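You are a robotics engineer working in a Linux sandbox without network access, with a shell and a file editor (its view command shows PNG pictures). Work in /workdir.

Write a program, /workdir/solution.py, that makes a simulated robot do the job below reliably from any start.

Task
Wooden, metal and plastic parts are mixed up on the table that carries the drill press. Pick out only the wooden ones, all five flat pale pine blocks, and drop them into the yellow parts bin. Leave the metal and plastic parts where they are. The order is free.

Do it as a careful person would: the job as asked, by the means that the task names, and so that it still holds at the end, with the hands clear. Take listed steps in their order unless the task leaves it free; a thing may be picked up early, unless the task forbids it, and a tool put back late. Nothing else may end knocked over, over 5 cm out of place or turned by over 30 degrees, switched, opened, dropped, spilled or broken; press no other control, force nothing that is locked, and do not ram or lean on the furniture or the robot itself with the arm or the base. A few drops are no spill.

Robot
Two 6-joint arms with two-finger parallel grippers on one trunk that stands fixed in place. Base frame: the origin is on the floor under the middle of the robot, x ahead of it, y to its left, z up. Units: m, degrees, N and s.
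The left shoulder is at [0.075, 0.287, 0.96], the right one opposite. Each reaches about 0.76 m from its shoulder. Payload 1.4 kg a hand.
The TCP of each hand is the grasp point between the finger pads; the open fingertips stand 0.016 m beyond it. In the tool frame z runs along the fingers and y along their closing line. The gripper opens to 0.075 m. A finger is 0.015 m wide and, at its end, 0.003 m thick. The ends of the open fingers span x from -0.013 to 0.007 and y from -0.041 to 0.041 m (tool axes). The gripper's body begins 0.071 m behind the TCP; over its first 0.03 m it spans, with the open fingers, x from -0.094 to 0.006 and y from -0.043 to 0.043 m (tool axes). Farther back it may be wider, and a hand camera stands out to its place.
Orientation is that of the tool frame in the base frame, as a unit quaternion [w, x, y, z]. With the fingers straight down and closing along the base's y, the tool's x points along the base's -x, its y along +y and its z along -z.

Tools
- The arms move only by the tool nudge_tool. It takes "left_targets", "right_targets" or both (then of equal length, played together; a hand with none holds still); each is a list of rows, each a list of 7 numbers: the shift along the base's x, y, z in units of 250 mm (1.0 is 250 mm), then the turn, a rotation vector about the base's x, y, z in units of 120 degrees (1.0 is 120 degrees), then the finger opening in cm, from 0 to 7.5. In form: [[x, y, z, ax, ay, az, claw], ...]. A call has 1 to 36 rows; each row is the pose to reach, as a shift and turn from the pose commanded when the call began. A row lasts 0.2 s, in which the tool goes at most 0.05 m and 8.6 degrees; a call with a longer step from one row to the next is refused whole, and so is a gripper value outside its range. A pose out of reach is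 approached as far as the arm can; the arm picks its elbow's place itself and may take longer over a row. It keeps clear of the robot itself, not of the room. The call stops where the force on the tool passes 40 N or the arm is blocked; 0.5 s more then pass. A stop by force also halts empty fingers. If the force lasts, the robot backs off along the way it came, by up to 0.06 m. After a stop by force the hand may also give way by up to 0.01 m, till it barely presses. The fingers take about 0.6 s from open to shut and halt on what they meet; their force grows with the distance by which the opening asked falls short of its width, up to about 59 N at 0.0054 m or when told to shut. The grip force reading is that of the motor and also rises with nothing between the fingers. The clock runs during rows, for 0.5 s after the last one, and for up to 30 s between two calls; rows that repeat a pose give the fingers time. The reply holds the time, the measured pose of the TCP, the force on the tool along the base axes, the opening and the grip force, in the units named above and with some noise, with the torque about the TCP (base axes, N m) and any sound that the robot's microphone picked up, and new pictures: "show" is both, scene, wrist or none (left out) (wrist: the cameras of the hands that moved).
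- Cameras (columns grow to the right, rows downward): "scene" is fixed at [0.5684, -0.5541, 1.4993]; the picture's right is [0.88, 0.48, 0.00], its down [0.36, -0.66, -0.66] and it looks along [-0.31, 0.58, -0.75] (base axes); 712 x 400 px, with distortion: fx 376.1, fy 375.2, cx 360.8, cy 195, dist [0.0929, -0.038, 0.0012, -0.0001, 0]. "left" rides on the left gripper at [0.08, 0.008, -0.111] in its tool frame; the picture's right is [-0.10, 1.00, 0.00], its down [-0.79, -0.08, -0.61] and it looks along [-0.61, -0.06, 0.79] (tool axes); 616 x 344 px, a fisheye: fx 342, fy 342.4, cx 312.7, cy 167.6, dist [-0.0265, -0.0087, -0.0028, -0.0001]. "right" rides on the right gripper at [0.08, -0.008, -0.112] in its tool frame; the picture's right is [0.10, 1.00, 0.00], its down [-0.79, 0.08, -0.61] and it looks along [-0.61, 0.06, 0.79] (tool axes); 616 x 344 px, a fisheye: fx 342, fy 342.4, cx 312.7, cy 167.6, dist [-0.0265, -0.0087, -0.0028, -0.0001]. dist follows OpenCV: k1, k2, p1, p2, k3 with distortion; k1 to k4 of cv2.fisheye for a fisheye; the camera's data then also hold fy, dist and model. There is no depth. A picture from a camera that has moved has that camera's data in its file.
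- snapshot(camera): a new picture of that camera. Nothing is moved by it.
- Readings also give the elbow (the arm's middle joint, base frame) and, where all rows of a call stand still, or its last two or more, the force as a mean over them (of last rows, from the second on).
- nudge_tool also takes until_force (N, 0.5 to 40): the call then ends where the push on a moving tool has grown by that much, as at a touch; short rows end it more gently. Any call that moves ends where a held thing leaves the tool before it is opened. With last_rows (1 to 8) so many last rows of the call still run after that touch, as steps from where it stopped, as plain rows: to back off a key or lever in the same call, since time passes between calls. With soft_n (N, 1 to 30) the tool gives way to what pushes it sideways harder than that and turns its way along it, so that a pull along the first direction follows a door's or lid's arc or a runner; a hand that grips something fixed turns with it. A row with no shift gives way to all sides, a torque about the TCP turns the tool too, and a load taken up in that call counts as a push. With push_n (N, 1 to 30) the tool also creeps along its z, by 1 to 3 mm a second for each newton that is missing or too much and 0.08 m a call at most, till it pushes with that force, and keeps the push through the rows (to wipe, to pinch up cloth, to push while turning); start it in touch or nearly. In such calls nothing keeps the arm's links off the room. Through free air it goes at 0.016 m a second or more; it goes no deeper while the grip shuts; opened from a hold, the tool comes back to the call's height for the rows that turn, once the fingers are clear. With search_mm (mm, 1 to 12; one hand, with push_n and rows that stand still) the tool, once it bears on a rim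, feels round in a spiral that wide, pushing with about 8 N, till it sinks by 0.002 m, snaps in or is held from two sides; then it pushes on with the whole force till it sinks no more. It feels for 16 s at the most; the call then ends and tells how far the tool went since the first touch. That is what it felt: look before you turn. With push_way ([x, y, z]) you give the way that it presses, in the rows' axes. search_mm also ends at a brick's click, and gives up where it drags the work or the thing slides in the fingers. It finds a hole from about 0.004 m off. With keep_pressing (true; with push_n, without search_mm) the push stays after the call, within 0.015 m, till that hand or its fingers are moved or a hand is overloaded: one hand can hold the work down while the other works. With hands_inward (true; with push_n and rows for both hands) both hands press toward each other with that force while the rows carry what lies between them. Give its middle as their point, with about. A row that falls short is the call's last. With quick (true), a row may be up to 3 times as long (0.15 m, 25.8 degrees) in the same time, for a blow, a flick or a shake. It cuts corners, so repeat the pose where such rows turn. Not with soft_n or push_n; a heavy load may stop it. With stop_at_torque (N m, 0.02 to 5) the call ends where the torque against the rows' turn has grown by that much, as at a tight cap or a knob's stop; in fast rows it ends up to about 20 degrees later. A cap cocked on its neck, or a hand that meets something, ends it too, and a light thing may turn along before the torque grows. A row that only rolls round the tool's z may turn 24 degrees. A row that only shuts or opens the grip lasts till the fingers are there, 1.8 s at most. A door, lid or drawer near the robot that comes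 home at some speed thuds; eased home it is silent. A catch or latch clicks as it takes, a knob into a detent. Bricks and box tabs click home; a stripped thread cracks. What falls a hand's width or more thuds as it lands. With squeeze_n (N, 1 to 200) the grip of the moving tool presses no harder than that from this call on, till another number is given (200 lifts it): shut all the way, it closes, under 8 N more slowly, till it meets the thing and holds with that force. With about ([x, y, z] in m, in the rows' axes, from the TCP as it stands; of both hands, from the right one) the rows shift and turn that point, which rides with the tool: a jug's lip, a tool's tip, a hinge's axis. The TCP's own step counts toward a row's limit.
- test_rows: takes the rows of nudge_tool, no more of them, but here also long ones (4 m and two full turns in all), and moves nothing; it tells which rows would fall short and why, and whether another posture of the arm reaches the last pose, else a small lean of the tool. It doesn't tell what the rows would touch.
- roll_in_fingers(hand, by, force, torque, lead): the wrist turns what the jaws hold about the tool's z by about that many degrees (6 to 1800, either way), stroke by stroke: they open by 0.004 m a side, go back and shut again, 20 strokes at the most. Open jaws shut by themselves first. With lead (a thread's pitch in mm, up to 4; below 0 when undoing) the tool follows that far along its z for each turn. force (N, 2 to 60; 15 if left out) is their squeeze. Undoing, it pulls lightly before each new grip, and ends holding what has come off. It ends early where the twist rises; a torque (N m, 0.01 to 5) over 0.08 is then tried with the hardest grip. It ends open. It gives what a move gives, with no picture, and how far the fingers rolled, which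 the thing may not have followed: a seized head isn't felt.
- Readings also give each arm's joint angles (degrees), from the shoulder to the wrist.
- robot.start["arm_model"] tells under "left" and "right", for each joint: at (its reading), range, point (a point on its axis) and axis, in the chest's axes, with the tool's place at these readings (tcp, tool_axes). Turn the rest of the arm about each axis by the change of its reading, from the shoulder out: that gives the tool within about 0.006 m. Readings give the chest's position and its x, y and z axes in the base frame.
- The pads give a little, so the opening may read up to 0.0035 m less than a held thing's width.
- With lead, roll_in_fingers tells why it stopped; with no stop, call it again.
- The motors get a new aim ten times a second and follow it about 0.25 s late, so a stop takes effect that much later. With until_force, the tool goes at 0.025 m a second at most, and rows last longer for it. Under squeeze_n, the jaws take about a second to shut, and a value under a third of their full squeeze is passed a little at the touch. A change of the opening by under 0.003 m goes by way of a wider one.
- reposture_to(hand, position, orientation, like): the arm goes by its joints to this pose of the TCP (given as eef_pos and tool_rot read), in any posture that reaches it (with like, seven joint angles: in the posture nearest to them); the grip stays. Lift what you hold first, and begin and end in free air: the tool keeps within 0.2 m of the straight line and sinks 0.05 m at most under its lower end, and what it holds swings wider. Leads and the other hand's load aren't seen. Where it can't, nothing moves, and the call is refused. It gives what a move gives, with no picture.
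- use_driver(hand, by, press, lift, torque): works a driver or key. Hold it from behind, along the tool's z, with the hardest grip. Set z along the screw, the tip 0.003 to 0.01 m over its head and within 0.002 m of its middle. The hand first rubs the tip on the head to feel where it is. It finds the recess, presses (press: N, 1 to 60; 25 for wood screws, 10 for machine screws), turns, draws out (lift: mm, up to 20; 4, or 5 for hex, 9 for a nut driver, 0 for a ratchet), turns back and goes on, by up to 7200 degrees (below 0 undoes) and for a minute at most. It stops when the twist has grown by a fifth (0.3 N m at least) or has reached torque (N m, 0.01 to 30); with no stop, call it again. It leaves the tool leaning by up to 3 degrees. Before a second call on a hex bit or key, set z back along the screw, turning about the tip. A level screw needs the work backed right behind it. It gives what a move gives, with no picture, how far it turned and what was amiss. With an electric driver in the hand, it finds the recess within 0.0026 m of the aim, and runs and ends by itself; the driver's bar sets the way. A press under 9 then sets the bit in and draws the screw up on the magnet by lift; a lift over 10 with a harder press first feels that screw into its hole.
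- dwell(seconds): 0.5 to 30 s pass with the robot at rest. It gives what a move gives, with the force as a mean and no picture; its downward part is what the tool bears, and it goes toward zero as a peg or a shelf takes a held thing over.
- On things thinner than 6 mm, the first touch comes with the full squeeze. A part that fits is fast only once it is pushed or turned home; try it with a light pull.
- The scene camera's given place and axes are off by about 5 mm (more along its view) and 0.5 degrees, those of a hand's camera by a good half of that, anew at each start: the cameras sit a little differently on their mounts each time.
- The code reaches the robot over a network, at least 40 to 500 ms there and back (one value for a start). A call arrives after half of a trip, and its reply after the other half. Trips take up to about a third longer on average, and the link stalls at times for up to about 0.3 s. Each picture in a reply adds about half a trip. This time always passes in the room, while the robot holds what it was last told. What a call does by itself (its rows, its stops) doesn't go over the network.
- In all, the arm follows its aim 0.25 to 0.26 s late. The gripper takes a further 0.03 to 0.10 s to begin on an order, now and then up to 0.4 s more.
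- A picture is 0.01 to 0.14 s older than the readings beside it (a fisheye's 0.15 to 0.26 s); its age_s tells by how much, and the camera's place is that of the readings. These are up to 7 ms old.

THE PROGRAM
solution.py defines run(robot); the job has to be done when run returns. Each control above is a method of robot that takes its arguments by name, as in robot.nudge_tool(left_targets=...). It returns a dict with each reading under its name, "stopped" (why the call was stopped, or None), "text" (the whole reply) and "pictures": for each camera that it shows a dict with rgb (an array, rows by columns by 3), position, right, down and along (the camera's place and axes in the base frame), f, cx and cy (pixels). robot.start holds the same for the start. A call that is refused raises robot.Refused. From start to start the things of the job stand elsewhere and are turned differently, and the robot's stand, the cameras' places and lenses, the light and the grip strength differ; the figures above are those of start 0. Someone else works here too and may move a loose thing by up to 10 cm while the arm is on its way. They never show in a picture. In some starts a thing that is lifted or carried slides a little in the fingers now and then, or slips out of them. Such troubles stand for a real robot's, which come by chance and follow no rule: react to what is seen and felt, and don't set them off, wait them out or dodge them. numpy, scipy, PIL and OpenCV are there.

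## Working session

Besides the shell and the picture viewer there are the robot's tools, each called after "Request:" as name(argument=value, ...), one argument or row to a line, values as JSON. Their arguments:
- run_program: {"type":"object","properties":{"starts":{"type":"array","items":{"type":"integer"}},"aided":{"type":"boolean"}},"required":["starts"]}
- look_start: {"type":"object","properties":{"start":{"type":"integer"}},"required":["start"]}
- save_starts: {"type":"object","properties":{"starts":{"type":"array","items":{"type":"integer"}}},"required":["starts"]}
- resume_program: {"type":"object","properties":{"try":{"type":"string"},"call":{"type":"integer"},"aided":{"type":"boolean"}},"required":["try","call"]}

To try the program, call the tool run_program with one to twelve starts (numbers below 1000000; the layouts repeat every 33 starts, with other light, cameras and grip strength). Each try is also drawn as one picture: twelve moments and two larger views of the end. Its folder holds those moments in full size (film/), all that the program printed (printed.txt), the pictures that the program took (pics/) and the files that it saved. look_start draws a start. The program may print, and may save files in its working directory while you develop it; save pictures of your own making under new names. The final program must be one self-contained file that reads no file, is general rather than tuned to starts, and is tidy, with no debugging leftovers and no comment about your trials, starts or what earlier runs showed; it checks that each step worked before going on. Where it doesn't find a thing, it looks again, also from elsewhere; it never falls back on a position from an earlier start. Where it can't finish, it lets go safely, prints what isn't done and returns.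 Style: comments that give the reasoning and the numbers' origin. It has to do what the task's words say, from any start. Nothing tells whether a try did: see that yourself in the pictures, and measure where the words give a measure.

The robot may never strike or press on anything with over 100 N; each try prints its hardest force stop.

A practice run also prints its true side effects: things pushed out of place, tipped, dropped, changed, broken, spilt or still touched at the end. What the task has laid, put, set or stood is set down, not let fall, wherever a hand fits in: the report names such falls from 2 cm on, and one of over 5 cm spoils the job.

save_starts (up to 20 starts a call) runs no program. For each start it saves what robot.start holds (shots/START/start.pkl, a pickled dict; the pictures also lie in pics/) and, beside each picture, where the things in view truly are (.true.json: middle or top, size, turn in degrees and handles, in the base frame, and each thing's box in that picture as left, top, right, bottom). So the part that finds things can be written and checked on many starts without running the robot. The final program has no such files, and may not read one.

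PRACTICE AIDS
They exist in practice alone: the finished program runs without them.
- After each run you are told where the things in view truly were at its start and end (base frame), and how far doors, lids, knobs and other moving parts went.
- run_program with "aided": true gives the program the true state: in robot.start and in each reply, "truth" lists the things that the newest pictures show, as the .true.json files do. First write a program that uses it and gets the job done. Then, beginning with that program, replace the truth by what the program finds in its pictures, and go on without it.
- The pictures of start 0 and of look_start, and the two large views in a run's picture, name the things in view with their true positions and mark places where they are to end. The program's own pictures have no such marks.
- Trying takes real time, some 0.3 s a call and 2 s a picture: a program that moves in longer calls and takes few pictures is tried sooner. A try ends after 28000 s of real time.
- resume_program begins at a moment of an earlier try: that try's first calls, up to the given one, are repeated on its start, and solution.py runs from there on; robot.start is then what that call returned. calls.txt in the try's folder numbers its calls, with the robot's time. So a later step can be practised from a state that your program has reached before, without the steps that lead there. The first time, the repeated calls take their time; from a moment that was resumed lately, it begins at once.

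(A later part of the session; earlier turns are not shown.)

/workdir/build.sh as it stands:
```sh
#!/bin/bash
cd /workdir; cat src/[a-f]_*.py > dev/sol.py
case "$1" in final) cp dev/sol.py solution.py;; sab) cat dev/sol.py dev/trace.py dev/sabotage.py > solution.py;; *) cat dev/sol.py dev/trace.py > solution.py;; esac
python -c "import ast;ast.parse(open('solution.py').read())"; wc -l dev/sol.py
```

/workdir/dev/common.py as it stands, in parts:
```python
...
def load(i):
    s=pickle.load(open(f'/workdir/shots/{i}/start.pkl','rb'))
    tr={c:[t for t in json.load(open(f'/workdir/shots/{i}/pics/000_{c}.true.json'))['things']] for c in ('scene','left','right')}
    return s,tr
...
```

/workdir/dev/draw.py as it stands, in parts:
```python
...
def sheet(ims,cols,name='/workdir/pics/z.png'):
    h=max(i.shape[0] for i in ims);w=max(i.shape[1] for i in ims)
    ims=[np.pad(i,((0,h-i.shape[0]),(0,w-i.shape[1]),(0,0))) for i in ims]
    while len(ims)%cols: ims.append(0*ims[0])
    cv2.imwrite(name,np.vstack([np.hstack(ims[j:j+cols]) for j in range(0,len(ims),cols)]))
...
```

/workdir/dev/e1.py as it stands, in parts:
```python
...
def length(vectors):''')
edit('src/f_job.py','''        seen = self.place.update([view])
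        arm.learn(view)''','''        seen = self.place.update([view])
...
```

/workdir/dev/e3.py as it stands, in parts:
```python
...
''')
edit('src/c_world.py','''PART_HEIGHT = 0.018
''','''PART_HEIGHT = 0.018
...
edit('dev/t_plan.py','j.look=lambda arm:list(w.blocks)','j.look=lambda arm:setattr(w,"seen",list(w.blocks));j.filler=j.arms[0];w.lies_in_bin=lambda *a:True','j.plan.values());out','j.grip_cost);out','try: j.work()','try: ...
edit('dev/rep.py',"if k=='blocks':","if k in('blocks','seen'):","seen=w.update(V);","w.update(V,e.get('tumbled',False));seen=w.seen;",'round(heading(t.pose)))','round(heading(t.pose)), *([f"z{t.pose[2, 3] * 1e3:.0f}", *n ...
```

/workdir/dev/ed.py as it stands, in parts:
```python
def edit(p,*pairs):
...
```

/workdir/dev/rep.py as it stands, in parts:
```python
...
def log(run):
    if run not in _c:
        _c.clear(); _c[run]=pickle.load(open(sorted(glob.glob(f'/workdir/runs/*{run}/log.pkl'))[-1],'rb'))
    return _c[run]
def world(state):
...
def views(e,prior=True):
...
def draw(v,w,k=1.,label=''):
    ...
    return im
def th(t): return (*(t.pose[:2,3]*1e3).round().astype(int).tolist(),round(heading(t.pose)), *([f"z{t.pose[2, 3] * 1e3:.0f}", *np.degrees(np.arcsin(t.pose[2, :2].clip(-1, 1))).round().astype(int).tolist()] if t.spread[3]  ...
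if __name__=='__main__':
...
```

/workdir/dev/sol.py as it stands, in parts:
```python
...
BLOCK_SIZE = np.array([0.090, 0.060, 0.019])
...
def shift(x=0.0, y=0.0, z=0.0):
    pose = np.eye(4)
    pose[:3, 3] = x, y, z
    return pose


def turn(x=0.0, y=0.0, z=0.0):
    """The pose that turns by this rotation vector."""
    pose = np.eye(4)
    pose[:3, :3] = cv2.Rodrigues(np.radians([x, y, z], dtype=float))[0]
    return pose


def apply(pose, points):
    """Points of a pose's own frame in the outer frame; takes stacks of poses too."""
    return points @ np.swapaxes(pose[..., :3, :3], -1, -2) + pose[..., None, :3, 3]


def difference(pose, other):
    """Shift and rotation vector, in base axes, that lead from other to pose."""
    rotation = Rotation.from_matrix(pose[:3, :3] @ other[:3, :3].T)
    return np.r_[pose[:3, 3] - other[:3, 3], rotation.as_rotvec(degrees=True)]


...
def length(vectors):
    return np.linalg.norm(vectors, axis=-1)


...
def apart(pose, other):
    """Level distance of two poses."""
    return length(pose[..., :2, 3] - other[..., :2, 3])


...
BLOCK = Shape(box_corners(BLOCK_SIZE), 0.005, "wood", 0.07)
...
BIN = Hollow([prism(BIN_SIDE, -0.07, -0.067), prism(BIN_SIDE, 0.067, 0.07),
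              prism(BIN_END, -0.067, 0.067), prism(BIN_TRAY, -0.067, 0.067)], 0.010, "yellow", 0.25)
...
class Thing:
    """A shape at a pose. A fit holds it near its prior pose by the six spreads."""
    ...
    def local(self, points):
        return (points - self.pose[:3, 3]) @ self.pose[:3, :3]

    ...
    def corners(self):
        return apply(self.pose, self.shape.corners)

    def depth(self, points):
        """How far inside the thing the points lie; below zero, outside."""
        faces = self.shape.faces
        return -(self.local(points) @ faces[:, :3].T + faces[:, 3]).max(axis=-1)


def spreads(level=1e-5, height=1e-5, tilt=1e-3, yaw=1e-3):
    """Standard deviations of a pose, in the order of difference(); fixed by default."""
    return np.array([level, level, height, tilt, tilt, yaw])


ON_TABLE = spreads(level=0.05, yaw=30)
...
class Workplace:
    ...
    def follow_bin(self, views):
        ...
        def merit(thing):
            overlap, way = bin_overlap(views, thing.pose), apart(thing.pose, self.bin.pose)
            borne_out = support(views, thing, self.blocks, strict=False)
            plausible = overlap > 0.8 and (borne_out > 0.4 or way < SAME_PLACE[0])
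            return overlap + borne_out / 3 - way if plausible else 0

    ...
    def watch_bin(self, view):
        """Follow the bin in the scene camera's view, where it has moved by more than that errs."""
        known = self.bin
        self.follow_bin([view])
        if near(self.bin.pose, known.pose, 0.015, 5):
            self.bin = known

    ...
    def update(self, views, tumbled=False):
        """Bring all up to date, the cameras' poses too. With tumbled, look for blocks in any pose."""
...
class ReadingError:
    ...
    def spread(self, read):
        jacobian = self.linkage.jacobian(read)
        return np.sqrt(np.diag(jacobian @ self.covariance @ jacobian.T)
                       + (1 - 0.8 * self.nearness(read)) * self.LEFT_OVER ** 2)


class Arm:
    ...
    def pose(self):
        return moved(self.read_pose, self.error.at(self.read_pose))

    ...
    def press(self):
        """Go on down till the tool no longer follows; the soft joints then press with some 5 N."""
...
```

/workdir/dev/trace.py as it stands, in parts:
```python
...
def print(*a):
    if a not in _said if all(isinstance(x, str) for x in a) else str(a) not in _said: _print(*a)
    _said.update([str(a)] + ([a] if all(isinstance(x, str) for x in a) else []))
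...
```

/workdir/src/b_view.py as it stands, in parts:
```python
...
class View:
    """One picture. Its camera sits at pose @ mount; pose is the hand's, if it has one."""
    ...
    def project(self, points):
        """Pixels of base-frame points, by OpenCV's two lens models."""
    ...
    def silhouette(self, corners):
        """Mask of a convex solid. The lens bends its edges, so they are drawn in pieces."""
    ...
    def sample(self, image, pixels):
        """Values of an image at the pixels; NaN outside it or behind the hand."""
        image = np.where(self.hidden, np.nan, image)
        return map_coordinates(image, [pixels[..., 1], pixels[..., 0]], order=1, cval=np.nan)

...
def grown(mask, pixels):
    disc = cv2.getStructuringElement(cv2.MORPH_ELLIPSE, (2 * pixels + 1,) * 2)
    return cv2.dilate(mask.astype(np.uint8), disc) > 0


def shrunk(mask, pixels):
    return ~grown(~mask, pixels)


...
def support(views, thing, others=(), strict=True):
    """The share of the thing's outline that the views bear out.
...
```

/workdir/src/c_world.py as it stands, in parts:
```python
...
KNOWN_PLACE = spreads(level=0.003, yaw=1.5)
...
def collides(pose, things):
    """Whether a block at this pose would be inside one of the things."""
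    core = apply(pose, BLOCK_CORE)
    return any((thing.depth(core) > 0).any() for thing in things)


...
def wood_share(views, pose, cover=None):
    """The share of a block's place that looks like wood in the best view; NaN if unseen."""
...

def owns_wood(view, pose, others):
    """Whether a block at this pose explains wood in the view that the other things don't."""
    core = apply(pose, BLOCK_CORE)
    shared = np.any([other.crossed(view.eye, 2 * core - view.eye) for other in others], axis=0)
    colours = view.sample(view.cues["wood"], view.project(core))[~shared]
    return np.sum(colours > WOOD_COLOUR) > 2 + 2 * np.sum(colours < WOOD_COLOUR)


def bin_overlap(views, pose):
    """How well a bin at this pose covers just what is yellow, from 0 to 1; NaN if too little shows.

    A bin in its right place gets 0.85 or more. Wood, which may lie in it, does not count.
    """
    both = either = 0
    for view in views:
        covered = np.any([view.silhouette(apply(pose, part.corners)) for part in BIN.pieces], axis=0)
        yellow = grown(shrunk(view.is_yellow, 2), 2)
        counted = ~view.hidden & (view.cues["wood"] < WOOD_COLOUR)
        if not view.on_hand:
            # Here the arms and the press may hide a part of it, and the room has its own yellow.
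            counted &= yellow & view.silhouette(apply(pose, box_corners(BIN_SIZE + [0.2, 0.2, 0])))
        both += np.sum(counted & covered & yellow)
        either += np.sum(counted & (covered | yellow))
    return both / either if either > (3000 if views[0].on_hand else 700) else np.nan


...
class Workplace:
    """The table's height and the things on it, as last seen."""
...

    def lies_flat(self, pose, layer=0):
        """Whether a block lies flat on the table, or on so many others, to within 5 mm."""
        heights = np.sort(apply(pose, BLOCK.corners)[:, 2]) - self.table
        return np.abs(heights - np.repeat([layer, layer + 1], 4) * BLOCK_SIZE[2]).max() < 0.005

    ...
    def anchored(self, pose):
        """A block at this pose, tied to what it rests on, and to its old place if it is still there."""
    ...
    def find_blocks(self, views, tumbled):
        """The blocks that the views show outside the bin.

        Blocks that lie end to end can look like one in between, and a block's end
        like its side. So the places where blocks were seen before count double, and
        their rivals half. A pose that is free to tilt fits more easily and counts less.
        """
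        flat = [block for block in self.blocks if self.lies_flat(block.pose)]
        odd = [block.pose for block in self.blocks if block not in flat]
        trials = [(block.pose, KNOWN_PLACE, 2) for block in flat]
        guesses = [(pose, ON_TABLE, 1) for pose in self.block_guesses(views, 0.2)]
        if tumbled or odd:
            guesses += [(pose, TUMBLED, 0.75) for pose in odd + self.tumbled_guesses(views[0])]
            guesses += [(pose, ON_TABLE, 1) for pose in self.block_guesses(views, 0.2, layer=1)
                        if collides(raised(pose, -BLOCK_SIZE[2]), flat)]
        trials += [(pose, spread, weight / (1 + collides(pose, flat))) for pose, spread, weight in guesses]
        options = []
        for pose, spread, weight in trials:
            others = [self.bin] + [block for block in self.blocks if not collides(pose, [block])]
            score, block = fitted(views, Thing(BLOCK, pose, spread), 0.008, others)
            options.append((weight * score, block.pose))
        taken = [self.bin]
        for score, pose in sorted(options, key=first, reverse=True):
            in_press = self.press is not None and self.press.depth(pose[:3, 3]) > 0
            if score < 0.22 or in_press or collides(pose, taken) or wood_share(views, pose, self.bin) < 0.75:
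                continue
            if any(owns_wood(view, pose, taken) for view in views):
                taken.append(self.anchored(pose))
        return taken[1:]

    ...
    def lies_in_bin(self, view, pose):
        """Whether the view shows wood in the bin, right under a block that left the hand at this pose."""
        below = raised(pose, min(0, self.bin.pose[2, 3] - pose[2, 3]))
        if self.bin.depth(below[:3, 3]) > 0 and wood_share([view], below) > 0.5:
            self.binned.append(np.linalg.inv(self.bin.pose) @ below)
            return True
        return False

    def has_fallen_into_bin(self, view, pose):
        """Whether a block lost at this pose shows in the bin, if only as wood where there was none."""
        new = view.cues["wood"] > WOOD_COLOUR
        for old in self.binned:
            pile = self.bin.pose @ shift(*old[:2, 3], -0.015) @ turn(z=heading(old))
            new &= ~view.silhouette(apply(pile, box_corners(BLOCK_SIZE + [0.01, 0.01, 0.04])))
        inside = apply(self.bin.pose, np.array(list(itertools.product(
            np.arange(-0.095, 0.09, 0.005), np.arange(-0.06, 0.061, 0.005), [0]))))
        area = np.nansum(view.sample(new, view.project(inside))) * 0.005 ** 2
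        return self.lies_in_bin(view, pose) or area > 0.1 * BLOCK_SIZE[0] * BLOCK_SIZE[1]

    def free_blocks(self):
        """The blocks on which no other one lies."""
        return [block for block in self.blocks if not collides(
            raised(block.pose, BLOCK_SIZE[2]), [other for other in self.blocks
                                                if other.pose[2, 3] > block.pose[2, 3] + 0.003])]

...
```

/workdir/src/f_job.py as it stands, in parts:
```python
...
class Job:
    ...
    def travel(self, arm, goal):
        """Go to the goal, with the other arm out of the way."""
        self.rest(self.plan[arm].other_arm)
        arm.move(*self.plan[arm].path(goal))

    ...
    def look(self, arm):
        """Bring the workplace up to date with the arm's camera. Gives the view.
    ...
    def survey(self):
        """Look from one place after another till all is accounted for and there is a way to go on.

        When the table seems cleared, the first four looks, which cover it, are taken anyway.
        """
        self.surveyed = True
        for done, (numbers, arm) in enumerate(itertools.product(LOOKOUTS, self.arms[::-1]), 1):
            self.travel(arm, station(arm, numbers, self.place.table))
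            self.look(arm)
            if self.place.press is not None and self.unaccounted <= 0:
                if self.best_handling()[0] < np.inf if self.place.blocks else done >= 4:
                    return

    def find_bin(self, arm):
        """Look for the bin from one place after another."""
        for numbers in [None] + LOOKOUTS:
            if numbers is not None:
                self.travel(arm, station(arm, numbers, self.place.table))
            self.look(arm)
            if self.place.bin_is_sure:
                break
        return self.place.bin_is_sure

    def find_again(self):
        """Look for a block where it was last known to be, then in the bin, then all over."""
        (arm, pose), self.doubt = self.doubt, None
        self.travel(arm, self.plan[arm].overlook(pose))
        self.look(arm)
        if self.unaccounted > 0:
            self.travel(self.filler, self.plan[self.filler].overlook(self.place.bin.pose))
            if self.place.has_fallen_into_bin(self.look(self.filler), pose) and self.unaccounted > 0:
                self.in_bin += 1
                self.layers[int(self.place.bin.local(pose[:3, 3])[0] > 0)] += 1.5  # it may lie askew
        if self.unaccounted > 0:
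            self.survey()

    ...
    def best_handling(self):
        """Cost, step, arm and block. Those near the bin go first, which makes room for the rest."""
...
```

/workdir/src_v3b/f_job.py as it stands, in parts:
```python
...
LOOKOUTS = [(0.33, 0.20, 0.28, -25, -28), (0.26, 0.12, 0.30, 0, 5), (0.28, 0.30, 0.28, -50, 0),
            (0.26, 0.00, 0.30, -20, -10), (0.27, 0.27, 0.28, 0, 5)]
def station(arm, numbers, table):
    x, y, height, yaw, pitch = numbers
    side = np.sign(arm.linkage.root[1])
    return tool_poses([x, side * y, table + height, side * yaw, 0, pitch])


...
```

View /workdir/pics/z.png

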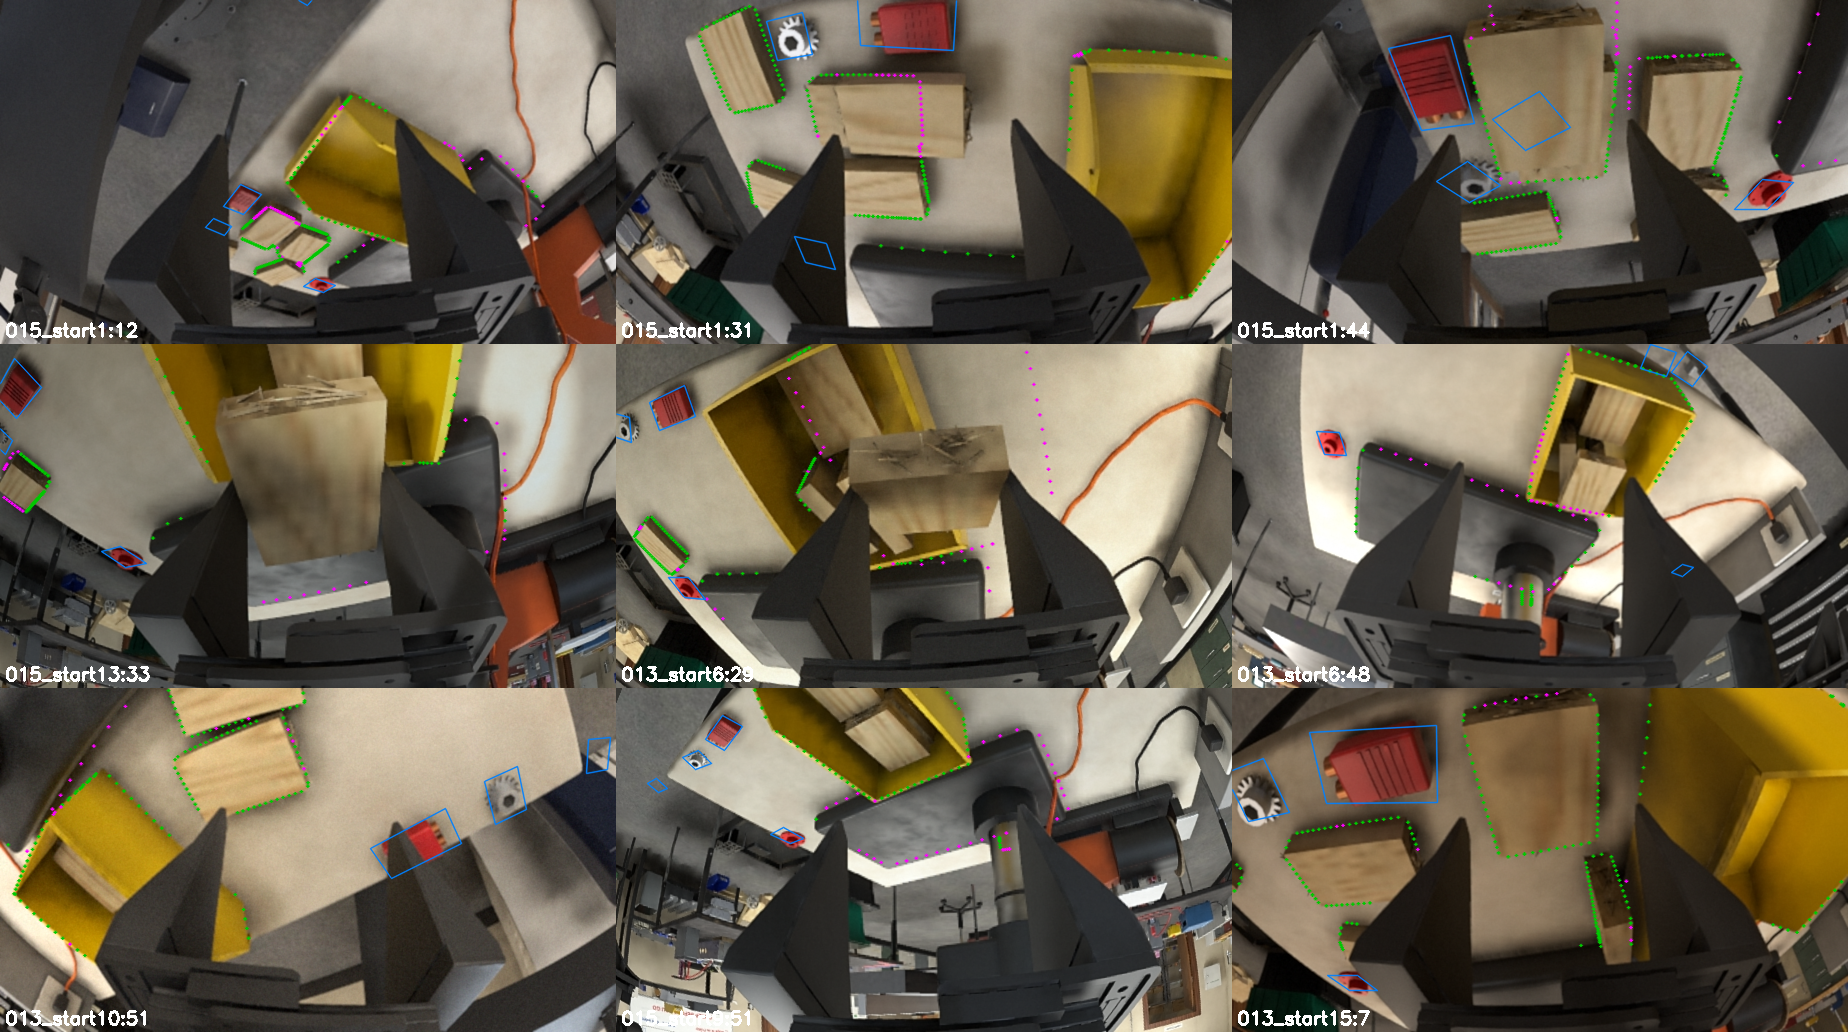

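```bash
cd /workdir/dev && export OPENBLAS_NUM_THREADS=1 && python - <<'E'
from ed import edit
edit('src/c_world.py',
('def owns_wood','def bin_overlap'),'''def own_wood(view, pose, others):
    """The share of a block's silhouette that is wood which no other thing explains, less bare ground."""
    shown = shrunk(view.silhouette(apply(pose, BLOCK.corners)), 1) & ~view.hidden
    own = shown & ~grown(np.any([view.silhouette(other.corners()) for other in others], axis=0), 2)
    return np.clip(view.cues["wood"][own] / 0.04 - 2, -1.5, 1).sum() / (shown.sum() + 200)


''',
('''            in_press = self.press is not None and''','''        return taken[1:]'''),'''            if score < 0.22 or self.in_press(pose) or collides(pose, taken):
                continue
            others = taken + [block for block in flat if not collides(pose, [block])]
            if wood_share(views, pose, self.bin) > 0.75 and any(own_wood(view, pose, others) > 0.1
                                                                for view in views):
                taken.append(self.anchored(pose))
''',
'''    def lies_flat(''','''    def in_press(self, pose):
        """Whether the pose is in the press's base or behind its middle, where the column shines."""
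        place = pose[:3, 3]
        return self.press is not None and (self.press.depth(place) > 0 or self.press.local(place)[1] < 0)

    def lies_flat(''')
edit('dev/rep.py','if t.spread[3] > 1 else','if t.spread[3] > 1 or t.shape is BLOCK and t.pose[2,3]>.72 else')
edit('dev/trace.py','if t.spread[3] > 1 else','if t.spread[3] > 1 or t.shape is BLOCK and t.pose[2,3]>.722 else')
E
cd ..; ./build.sh; cd dev; python t_odd.py | cut -c1-200
```

```text
1790 dev/sol.py
013_start15:7 ['[532, 88, 730] err 136'] wrong []
013_start15:14 ['[532, 88, 730] err 210'] wrong []
013_start15:18 ['[532, 88, 730] err 211'] wrong []
013_start15:23 ['[532, 88, 730] err 164'] wrong []
013_start15:27 ['[424, -38, 720] err 167'] wrong []
013_start15:39 ['[532, 88, 730] err 1000'] wrong []
013_start15:42 ['[532, 88, 730] err 28'] wrong [(509, 94, -88, 'z746', -77, 1)]
013_start15:46 ['[532, 88, 730] err 26'] wrong [(513, 91, -29, 'z748', -82, -7)]
013_start16:12 ['[426, -32, 726] err 18'] wrong [(431, -17, 77)]
013_start16:26 [''] wrong [(456, -192, 102, 'z736', 0, 0)]
013_start6:6 [] wrong [(414, -36, 64, 'z739', -33, -10)]
013_start6:8 [] wrong [(491, 1, -176), (460, -4, -1, 'z719', 8, 7)]
013_start6:29 [] wrong [(397, 103, -47, 'z753', -77, 4)]
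013_start10:9 ['[500, -14, 718] err 161'] wrong []
013_start10:10 [] wrong [(445, -49, 80, 'z735', -35, 4)]
013_start10:11 ['[500, -14, 718] err 25'] wrong [(502, -34, 150, 'z732', -29, 8)]
013_start10:16 ['[500, -14, 718] err 82'] wrong []
013_start10:51 [] wrong [(570, 93, 87, 'z735', -12, 71)]

015_start16:11 [''] wrong [(544, 24, 83, 'z736', 0, 0)]
015_start16:12 [''] wrong [(544, -87, 102, 'z736', 0, 0)]
015_start16:29 ['[499, -78, 729] err 54'] wrong [(481, -36, -48, 'z757', -73, 8)]

015_start1:9 ['[441, -39, 725] err 43'] wrong []
015_start1:12 ['[441, -39, 725] err 103'] wrong []
015_start1:15 [] wrong [(443, -16, 8, 'z717', -12, 6)]
015_start1:16 ['[441, -39, 725] err 161'] wrong []
015_start1:17 ['[441, -39, 725] err 105'] wrong []
015_start1:20 ['[441, -39, 725] err 106'] wrong []
015_start1:26 ['[441, -39, 725] err 44'] wrong []
015_start1:29 ['[441, -39, 725] err 104'] wrong []
015_start1:40 ['[441, -39, 725] err 107'] wrong []
015_start1:42 ['[441, -39, 725] err 43'] wrong []
015_start1:43 [] wrong [(442, -54, -92, 'z732', -9, 2)]
015_start1:49 ['[401, -7, 722] err 34'] wrong [(402, 15, 55, 'z748', -69, -14)]
015_start1:58 ['[494, -13, 718] err 21'] wrong [(486, -6, -54, 'z737', 25, 43)]

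015_start13:24 [] wrong [(503, -12, -70, 'z729', -31, 19)]
odd in view, found, looks, wrong with odd, wrong without [106  82 323  16   2]
```

```bash
cd /workdir/dev && export OPENBLAS_NUM_THREADS=1 && cat > t_same.py <<'E'
"""Replay ordinary runs; list looks where the blocks seen differ from the logged ones."""
from rep import *
def one(run):
    out=[];n=np.zeros(3,int)
    for k,e in enumerate(log(run)):
        w=world(e['state']);V=views(e);old=world(e['after']);w.update(V,e.get('tumbled',False))
        lost=[th(b) for b in old.seen if all(apart(b.pose,o.pose)>.012 for o in w.seen)]
        new=[th(b) for b in w.seen if all(apart(b.pose,o.pose)>.012 for o in old.blocks)]
        n+=1,len(old.seen),len(w.seen)
        d=length(difference(V[0].pose,e['views'][0]['pose'])[:3])*1e3
        if lost or new or d>4 or not w.bin_is_sure: out.append(f"{run}:{k} lost {lost} new {new} hand {d:.0f} {w.bin_is_sure}")
    return out,n
if __name__=='__main__':
    from multiprocessing import Pool
    cv2.setNumThreads(1);S=0
    for o,s in Pool(2).imap(one,sys.argv[1:] or '012_start109 012_start114 012_start115 014_start15 014_start10 014_start101 014_start106'.split()):
        print('\n'.join(o));S=S+s
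    print('looks, seen before, seen now',S)
E
python t_same.py; python - <<'E'
from rep import *
ims=[]
for run,k in [('013_start16',26),('015_start16',11),('015_start16',12),('013_start10',51),('013_start10',10),('015_start13',24)]:
    e=log(run)[k];w=world(e['state']);V=views(e);w.blocks=[b for b in w.blocks if w.lies_flat(b.pose)];w.update(V,True);print([th(b) for b in w.seen],[th(b) for b in w.blocks if b not in w.seen]);ims.append(draw(V[0],w,1,f'{run}:{k}'))
sheet(ims,3)
E
```

```text
012_start109:7 lost [(414, -134, 150)] new [] hand 0 True
012_start109:12 lost [(487, -270, 167)] new [] hand 0 True
012_start109:14 lost [(497, -289, 78)] new [(486, -271, 167)] hand 0 True
012_start114:11 lost [(417, -259, 100)] new [] hand 0 True
012_start115:0 lost [] new [] hand 8 True
014_start15:8 lost [(573, -118, 69)] new [] hand 0 True
014_start15:9 lost [(573, -118, 69)] new [] hand 0 True
014_start15:14 lost [(399, -247, 8)] new [] hand 0 True
014_start15:18 lost [(575, -119, 69)] new [] hand 0 True
014_start15:23 lost [(574, -116, 69)] new [] hand 1 True
014_start10:1 lost [(496, -289, 77), (418, -155, 60)] new [] hand 1 True
014_start10:2 lost [(394, -277, 90), (496, -290, 77)] new [] hand 1 True
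014_start10:3 lost [(496, -290, 77)] new [] hand 0 True
014_start10:4 lost [(494, -288, 78)] new [] hand 1 True
014_start10:5 lost [(495, -288, 78)] new [] hand 0 True
014_start10:6 lost [(495, -289, 78), (527, -88, 68)] new [] hand 0 True
014_start10:8 lost [(494, -290, 78)] new [] hand 0 True
014_start10:12 lost [(393, -276, 90)] new [] hand 0 True
014_start10:14 lost [(394, -275, 90)] new [] hand 0 True
014_start10:15 lost [(496, -290, 78), (394, -276, 90)] new [] hand 1 True
014_start10:23 lost [(497, -290, 78)] new [] hand 1 True
014_start10:24 lost [(498, -289, 78)] new [] hand 1 True
014_start10:25 lost [(497, -288, 78)] new [] hand 0 True
014_start10:26 lost [(495, -288, 78)] new [] hand 0 True
014_start101:1 lost [(399, -116, 86)] new [] hand 0 True
014_start101:2 lost [(532, -64, 67)] new [] hand 0 True
014_start101:9 lost [(358, -262, 25)] new [] hand 0 True
014_start101:12 lost [(357, -262, 25)] new [] hand 1 True
014_start101:18 lost [(534, -70, 67)] new [] hand 1 True
014_start101:27 lost [(533, -70, 66)] new [] hand 0 True
014_start106:1 lost [(461, -253, 150), (345, -75, 92)] new [] hand 1 True
014_start106:2 lost [(458, -135, -4)] new [] hand 0 True
014_start106:3 lost [(458, -135, -4)] new [] hand 0 True
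014_start106:5 lost [(458, -134, -4)] new [] hand 1 True
014_start106:6 lost [(458, -133, -3)] new [] hand 0 True
014_start106:7 lost [(312, -291, 0)] new [] hand 0 True
014_start106:8 lost [(346, -176, 85)] new [] hand 0 True
014_start106:9 lost [(346, -176, 85)] new [] hand 0 True
014_start106:13 lost [(314, -292, 0)] new [] hand 1 True
014_start106:14 lost [(462, -253, 150)] new [] hand 1 True
looks, seen before, seen now [307 507 468]
[(448, -192, 103, 'z736', 0, 0), (429, -28, 80)] [(460, -183, 102)]
[(427, -35, 90), (544, 24, 83, 'z736', 0, 0)] [(464, -183, 102), (561, -92, 103), (566, 55, 173)]
[(427, -21, 91), (563, 54, 173), (544, -87, 102, 'z736', 0, 0)] [(464, -183, 102), (561, -92, 103)]
[(469, -48, 75), (529, -88, 69), (570, 93, 87, 'z735', -12, 71)] []
[(497, -287, 77), (445, -49, 80, 'z735', -35, 4)] [(528, -88, 69), (393, -274, 90)]
[(503, -12, -70, 'z729', -31, 19)] [(397, -229, 90)]
```

View /workdir/pics/z.png

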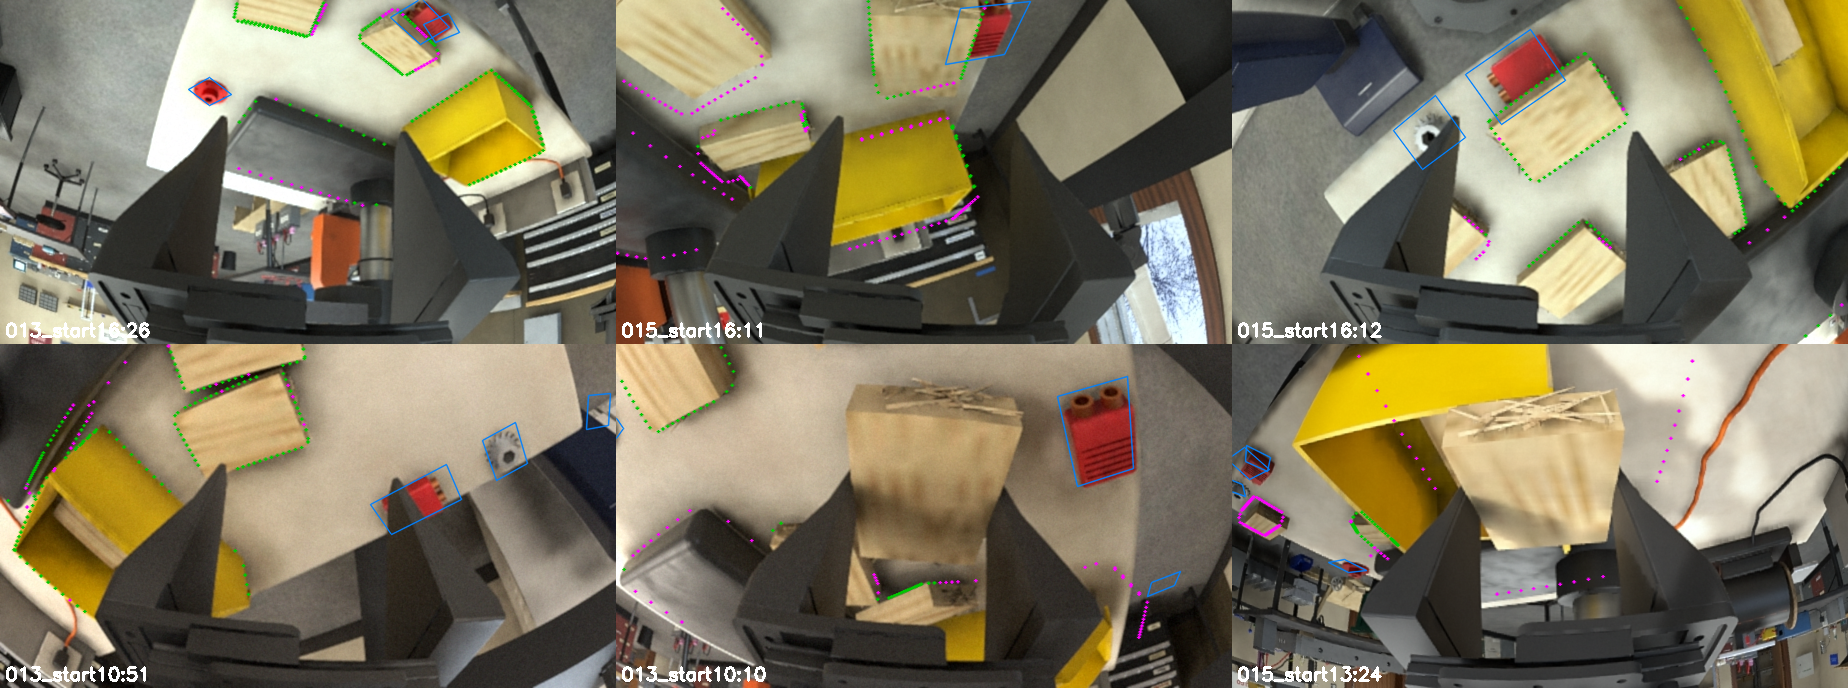

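```bash
cd /workdir/dev && export OPENBLAS_NUM_THREADS=1 && python - <<'E'
from ed import edit
edit('src/c_world.py',
('    shown = shrunk(view.silhouette(apply(pose, BLOCK','def bin_overlap'),'''    whole = shrunk(view.silhouette(apply(pose, BLOCK.corners)), 1)
    explained = grown(np.any([view.silhouette(other.corners()) for other in others], axis=0), 2)
    votes = np.clip(view.cues["wood"] / 0.04 - 2, -1.5, 1)
    return votes[whole & ~explained & ~view.hidden].sum() / (whole.sum() + 200)


''')
E
cd ..; ./build.sh; cd dev; cat > scn.py <<'E'
from rep import *
def scenes(run): return pickle.load(open(sorted(glob.glob(f'/workdir/runs/*{run}/scenes.pkl'))[-1],'rb'))
def sview(s):
    w=Workplace();w.table=s['table'];w.bin=Thing(BIN,s['before'],KNOWN_PLACE);w.blocks=[Thing(BLOCK,p,ON_TABLE) for p in s['blocks']]
    return w,View({**s['lens'],'rgb':cv2.imdecode(s['lens']['rgb'],1)},s['tint'],s['pose'],spreads())
E
python - <<'E'
from scn import *
ims=[]
for run,k in [('015_start1',65),('015_start1',68),('015_start1',52),('015_start13',22),('015_start13',25),('015_start13',32)]:
    w,v=sview(scenes(run)[k]);print(bin_overlap([v],w.bin.pose),support([v],w.bin,w.blocks,False));ims.append(draw(v,w,1,f'{run}:{k}'))
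sheet(ims,3)
E
```

```text
1791 dev/sol.py
0.6186206896551724 0.012987012987012986
0.9520326178198825 0.6493506493506493
0.963845669574602 0.3246753246753247
0.28821410190427177 0.0
0.9721389305347327 0.36363636363636365
0.9642489711934157 0.4285714285714286
```

View /workdir/pics/z.png

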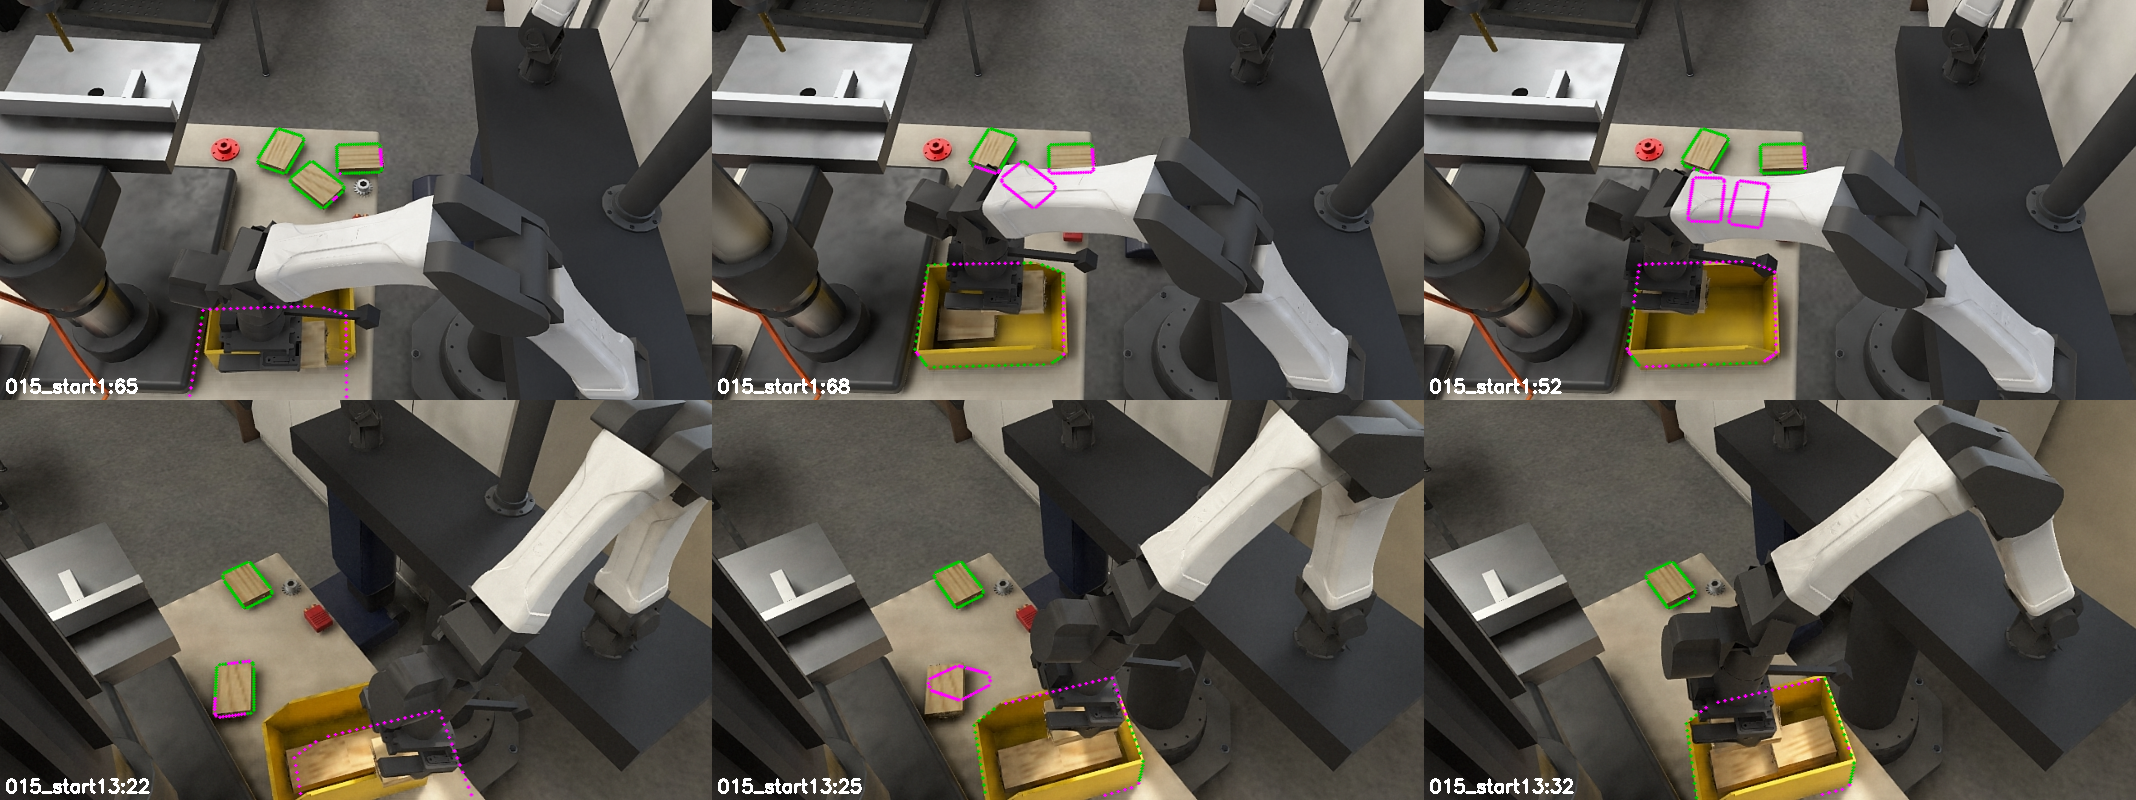

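```bash
cd /workdir/dev && export OPENBLAS_NUM_THREADS=1 && cat > t_scn.py <<'E'
from scn import *
def one(run):
    rng=np.random.default_rng(1);n=np.zeros(6,int);out=[]
    S=scenes(run);ref=S[0]['after']
    for k,s in enumerate(S):
        if apart(s['before'],ref)>.02: continue
        w,v=sview(s);w.watch_bin(v);n[0]+=1
        if apart(w.bin.pose,s['before'])>0: n[1]+=1;out.append(f"{k}:FALSE{apart(w.bin.pose,ref)*1e3:.0f}")
        if k%2: continue
        d=rng.uniform(.03,.1);a=rng.uniform(0,2*np.pi)
        w.bin=Thing(BIN,shift(d*np.cos(a),d*np.sin(a))@ref@turn(z=rng.uniform(-10,10)),KNOWN_PLACE);b=w.bin
        w.watch_bin(v);err=apart(w.bin.pose,ref);n[2]+=1
        n[3 if err<.014 else 4 if w.bin is b else 5]+=1
        if err>=.014: out.append(f"{k}:{d*1e3:.0f}>{err*1e3:.0f}/{bin_overlap([v],w.bin.pose):.2f}")
    return f"{run} {n} {' '.join(out)}",n
if __name__=='__main__':
    from multiprocessing import Pool
    cv2.setNumThreads(1);S=0
    for o,s in Pool(2).imap(one,sys.argv[1:] or [p.split('/')[-2] for p in sorted(glob.glob('/workdir/runs/*/scenes.pkl'))]):
        print(o);S=S+s
    print('pictures, false moves, shifted, refound, missed, wrong',S)
E
time python t_scn.py; sed -i 's/borne_out > 0.4 or way/borne_out > (0.4 if views[0].on_hand else 0.2) or way/' sol.py; python t_scn.py
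```

```text
014_start10 [50  0 25 24  1  0] 26:34>34/0.99
014_start101 [40  0 20 20  0  0] 
014_start106 [38  0 19 19  0  0] 
014_start15 [40  0 20 19  1  0] 2:96>96/0.61
015_start1 [98  0 50 50  0  0] 
015_start13 [44  0 22 21  1  0] 42:90>90/0.19
015_start15 [58  0 30 27  3  0] 2:96>96/0.62 46:97>97/nan 48:93>93/0.44
015_start16 [54  0 27 23  3  1] 14:50>28/0.97 16:97>97/0.23 20:66>66/0.65 24:33>33/0.92
015_start6 [51  0 26 26  0  0] 
015_start9 [55  0 28 28  0  0] 
pictures, false moves, shifted, refound, missed, wrong [528   0 267 257   9   1]
014_start10 [50  0 25 25  0  0] 
014_start101 [40  0 20 20  0  0] 
014_start106 [38  0 19 19  0  0] 
014_start15 [40  0 20 19  0  1] 2:96>18/0.96
015_start1 [98  0 50 50  0  0] 
015_start13 [44  0 22 21  1  0] 42:90>90/0.19
015_start15 [58  0 30 27  2  1] 2:96>17/0.97 46:97>97/nan 48:93>93/0.44
015_start16 [54  0 27 24  0  3] 14:50>28/0.97 16:97>31/0.95 20:66>26/0.98
015_start6 [51  0 26 26  0  0] 
015_start9 [55  0 28 28  0  0] 
pictures, false moves, shifted, refound, missed, wrong [528   0 267 259   3   5]
real	1m9.934s
user	1m55.808s
sys	0m2.996s
```

```bash
cd /workdir/dev && export OPENBLAS_NUM_THREADS=1 && python - <<'E'
from ed import edit
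edit('src/c_world.py',
('        inside = apply(self.bin.pose, np.array(list(itertools.product(','    def free_blocks'),'''        spots = np.array(list(itertools.product(np.arange(-0.095, 0.09, 0.005),
                                                np.arange(-0.06, 0.061, 0.005), [0])))
        spots = spots[view.sample(new, view.project(apply(self.bin.pose, spots))) > 0.5]
        if len(spots) * 0.005 ** 2 < 0.1 * BLOCK_SIZE[0] * BLOCK_SIZE[1]:
            return self.lies_in_bin(view, pose)
        self.binned.append(shift(*spots.mean(axis=0)))
        return True

''')
edit('src/f_job.py',
'self.layers[int(self.place.bin.local(pose[:3, 3])[0] > 0)]','self.layers[int(self.place.binned[-1][0, 3] > 0)]',
('        When the table seems cleared, the first four','    def find_bin'),'''        When the table seems cleared, the first four looks, which cover it, are
        taken anyway, and after any setback all of them.
        """
        self.surveyed = True
        for done, (numbers, arm) in enumerate(itertools.product(LOOKOUTS, self.arms[::-1]), 1):
            self.travel(arm, station(arm, numbers, self.place.table))
            self.look(arm)
            if self.place.press is None or self.unaccounted > 0:
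                continue
            if self.place.blocks:
                if self.best_handling()[0] < np.inf:
                    return
            elif done >= 4 and not self.disturbed:
                return

''')
E
cd ..; ./build.sh; cp -r src src_v4a
```

```text
1799 dev/sol.py
```

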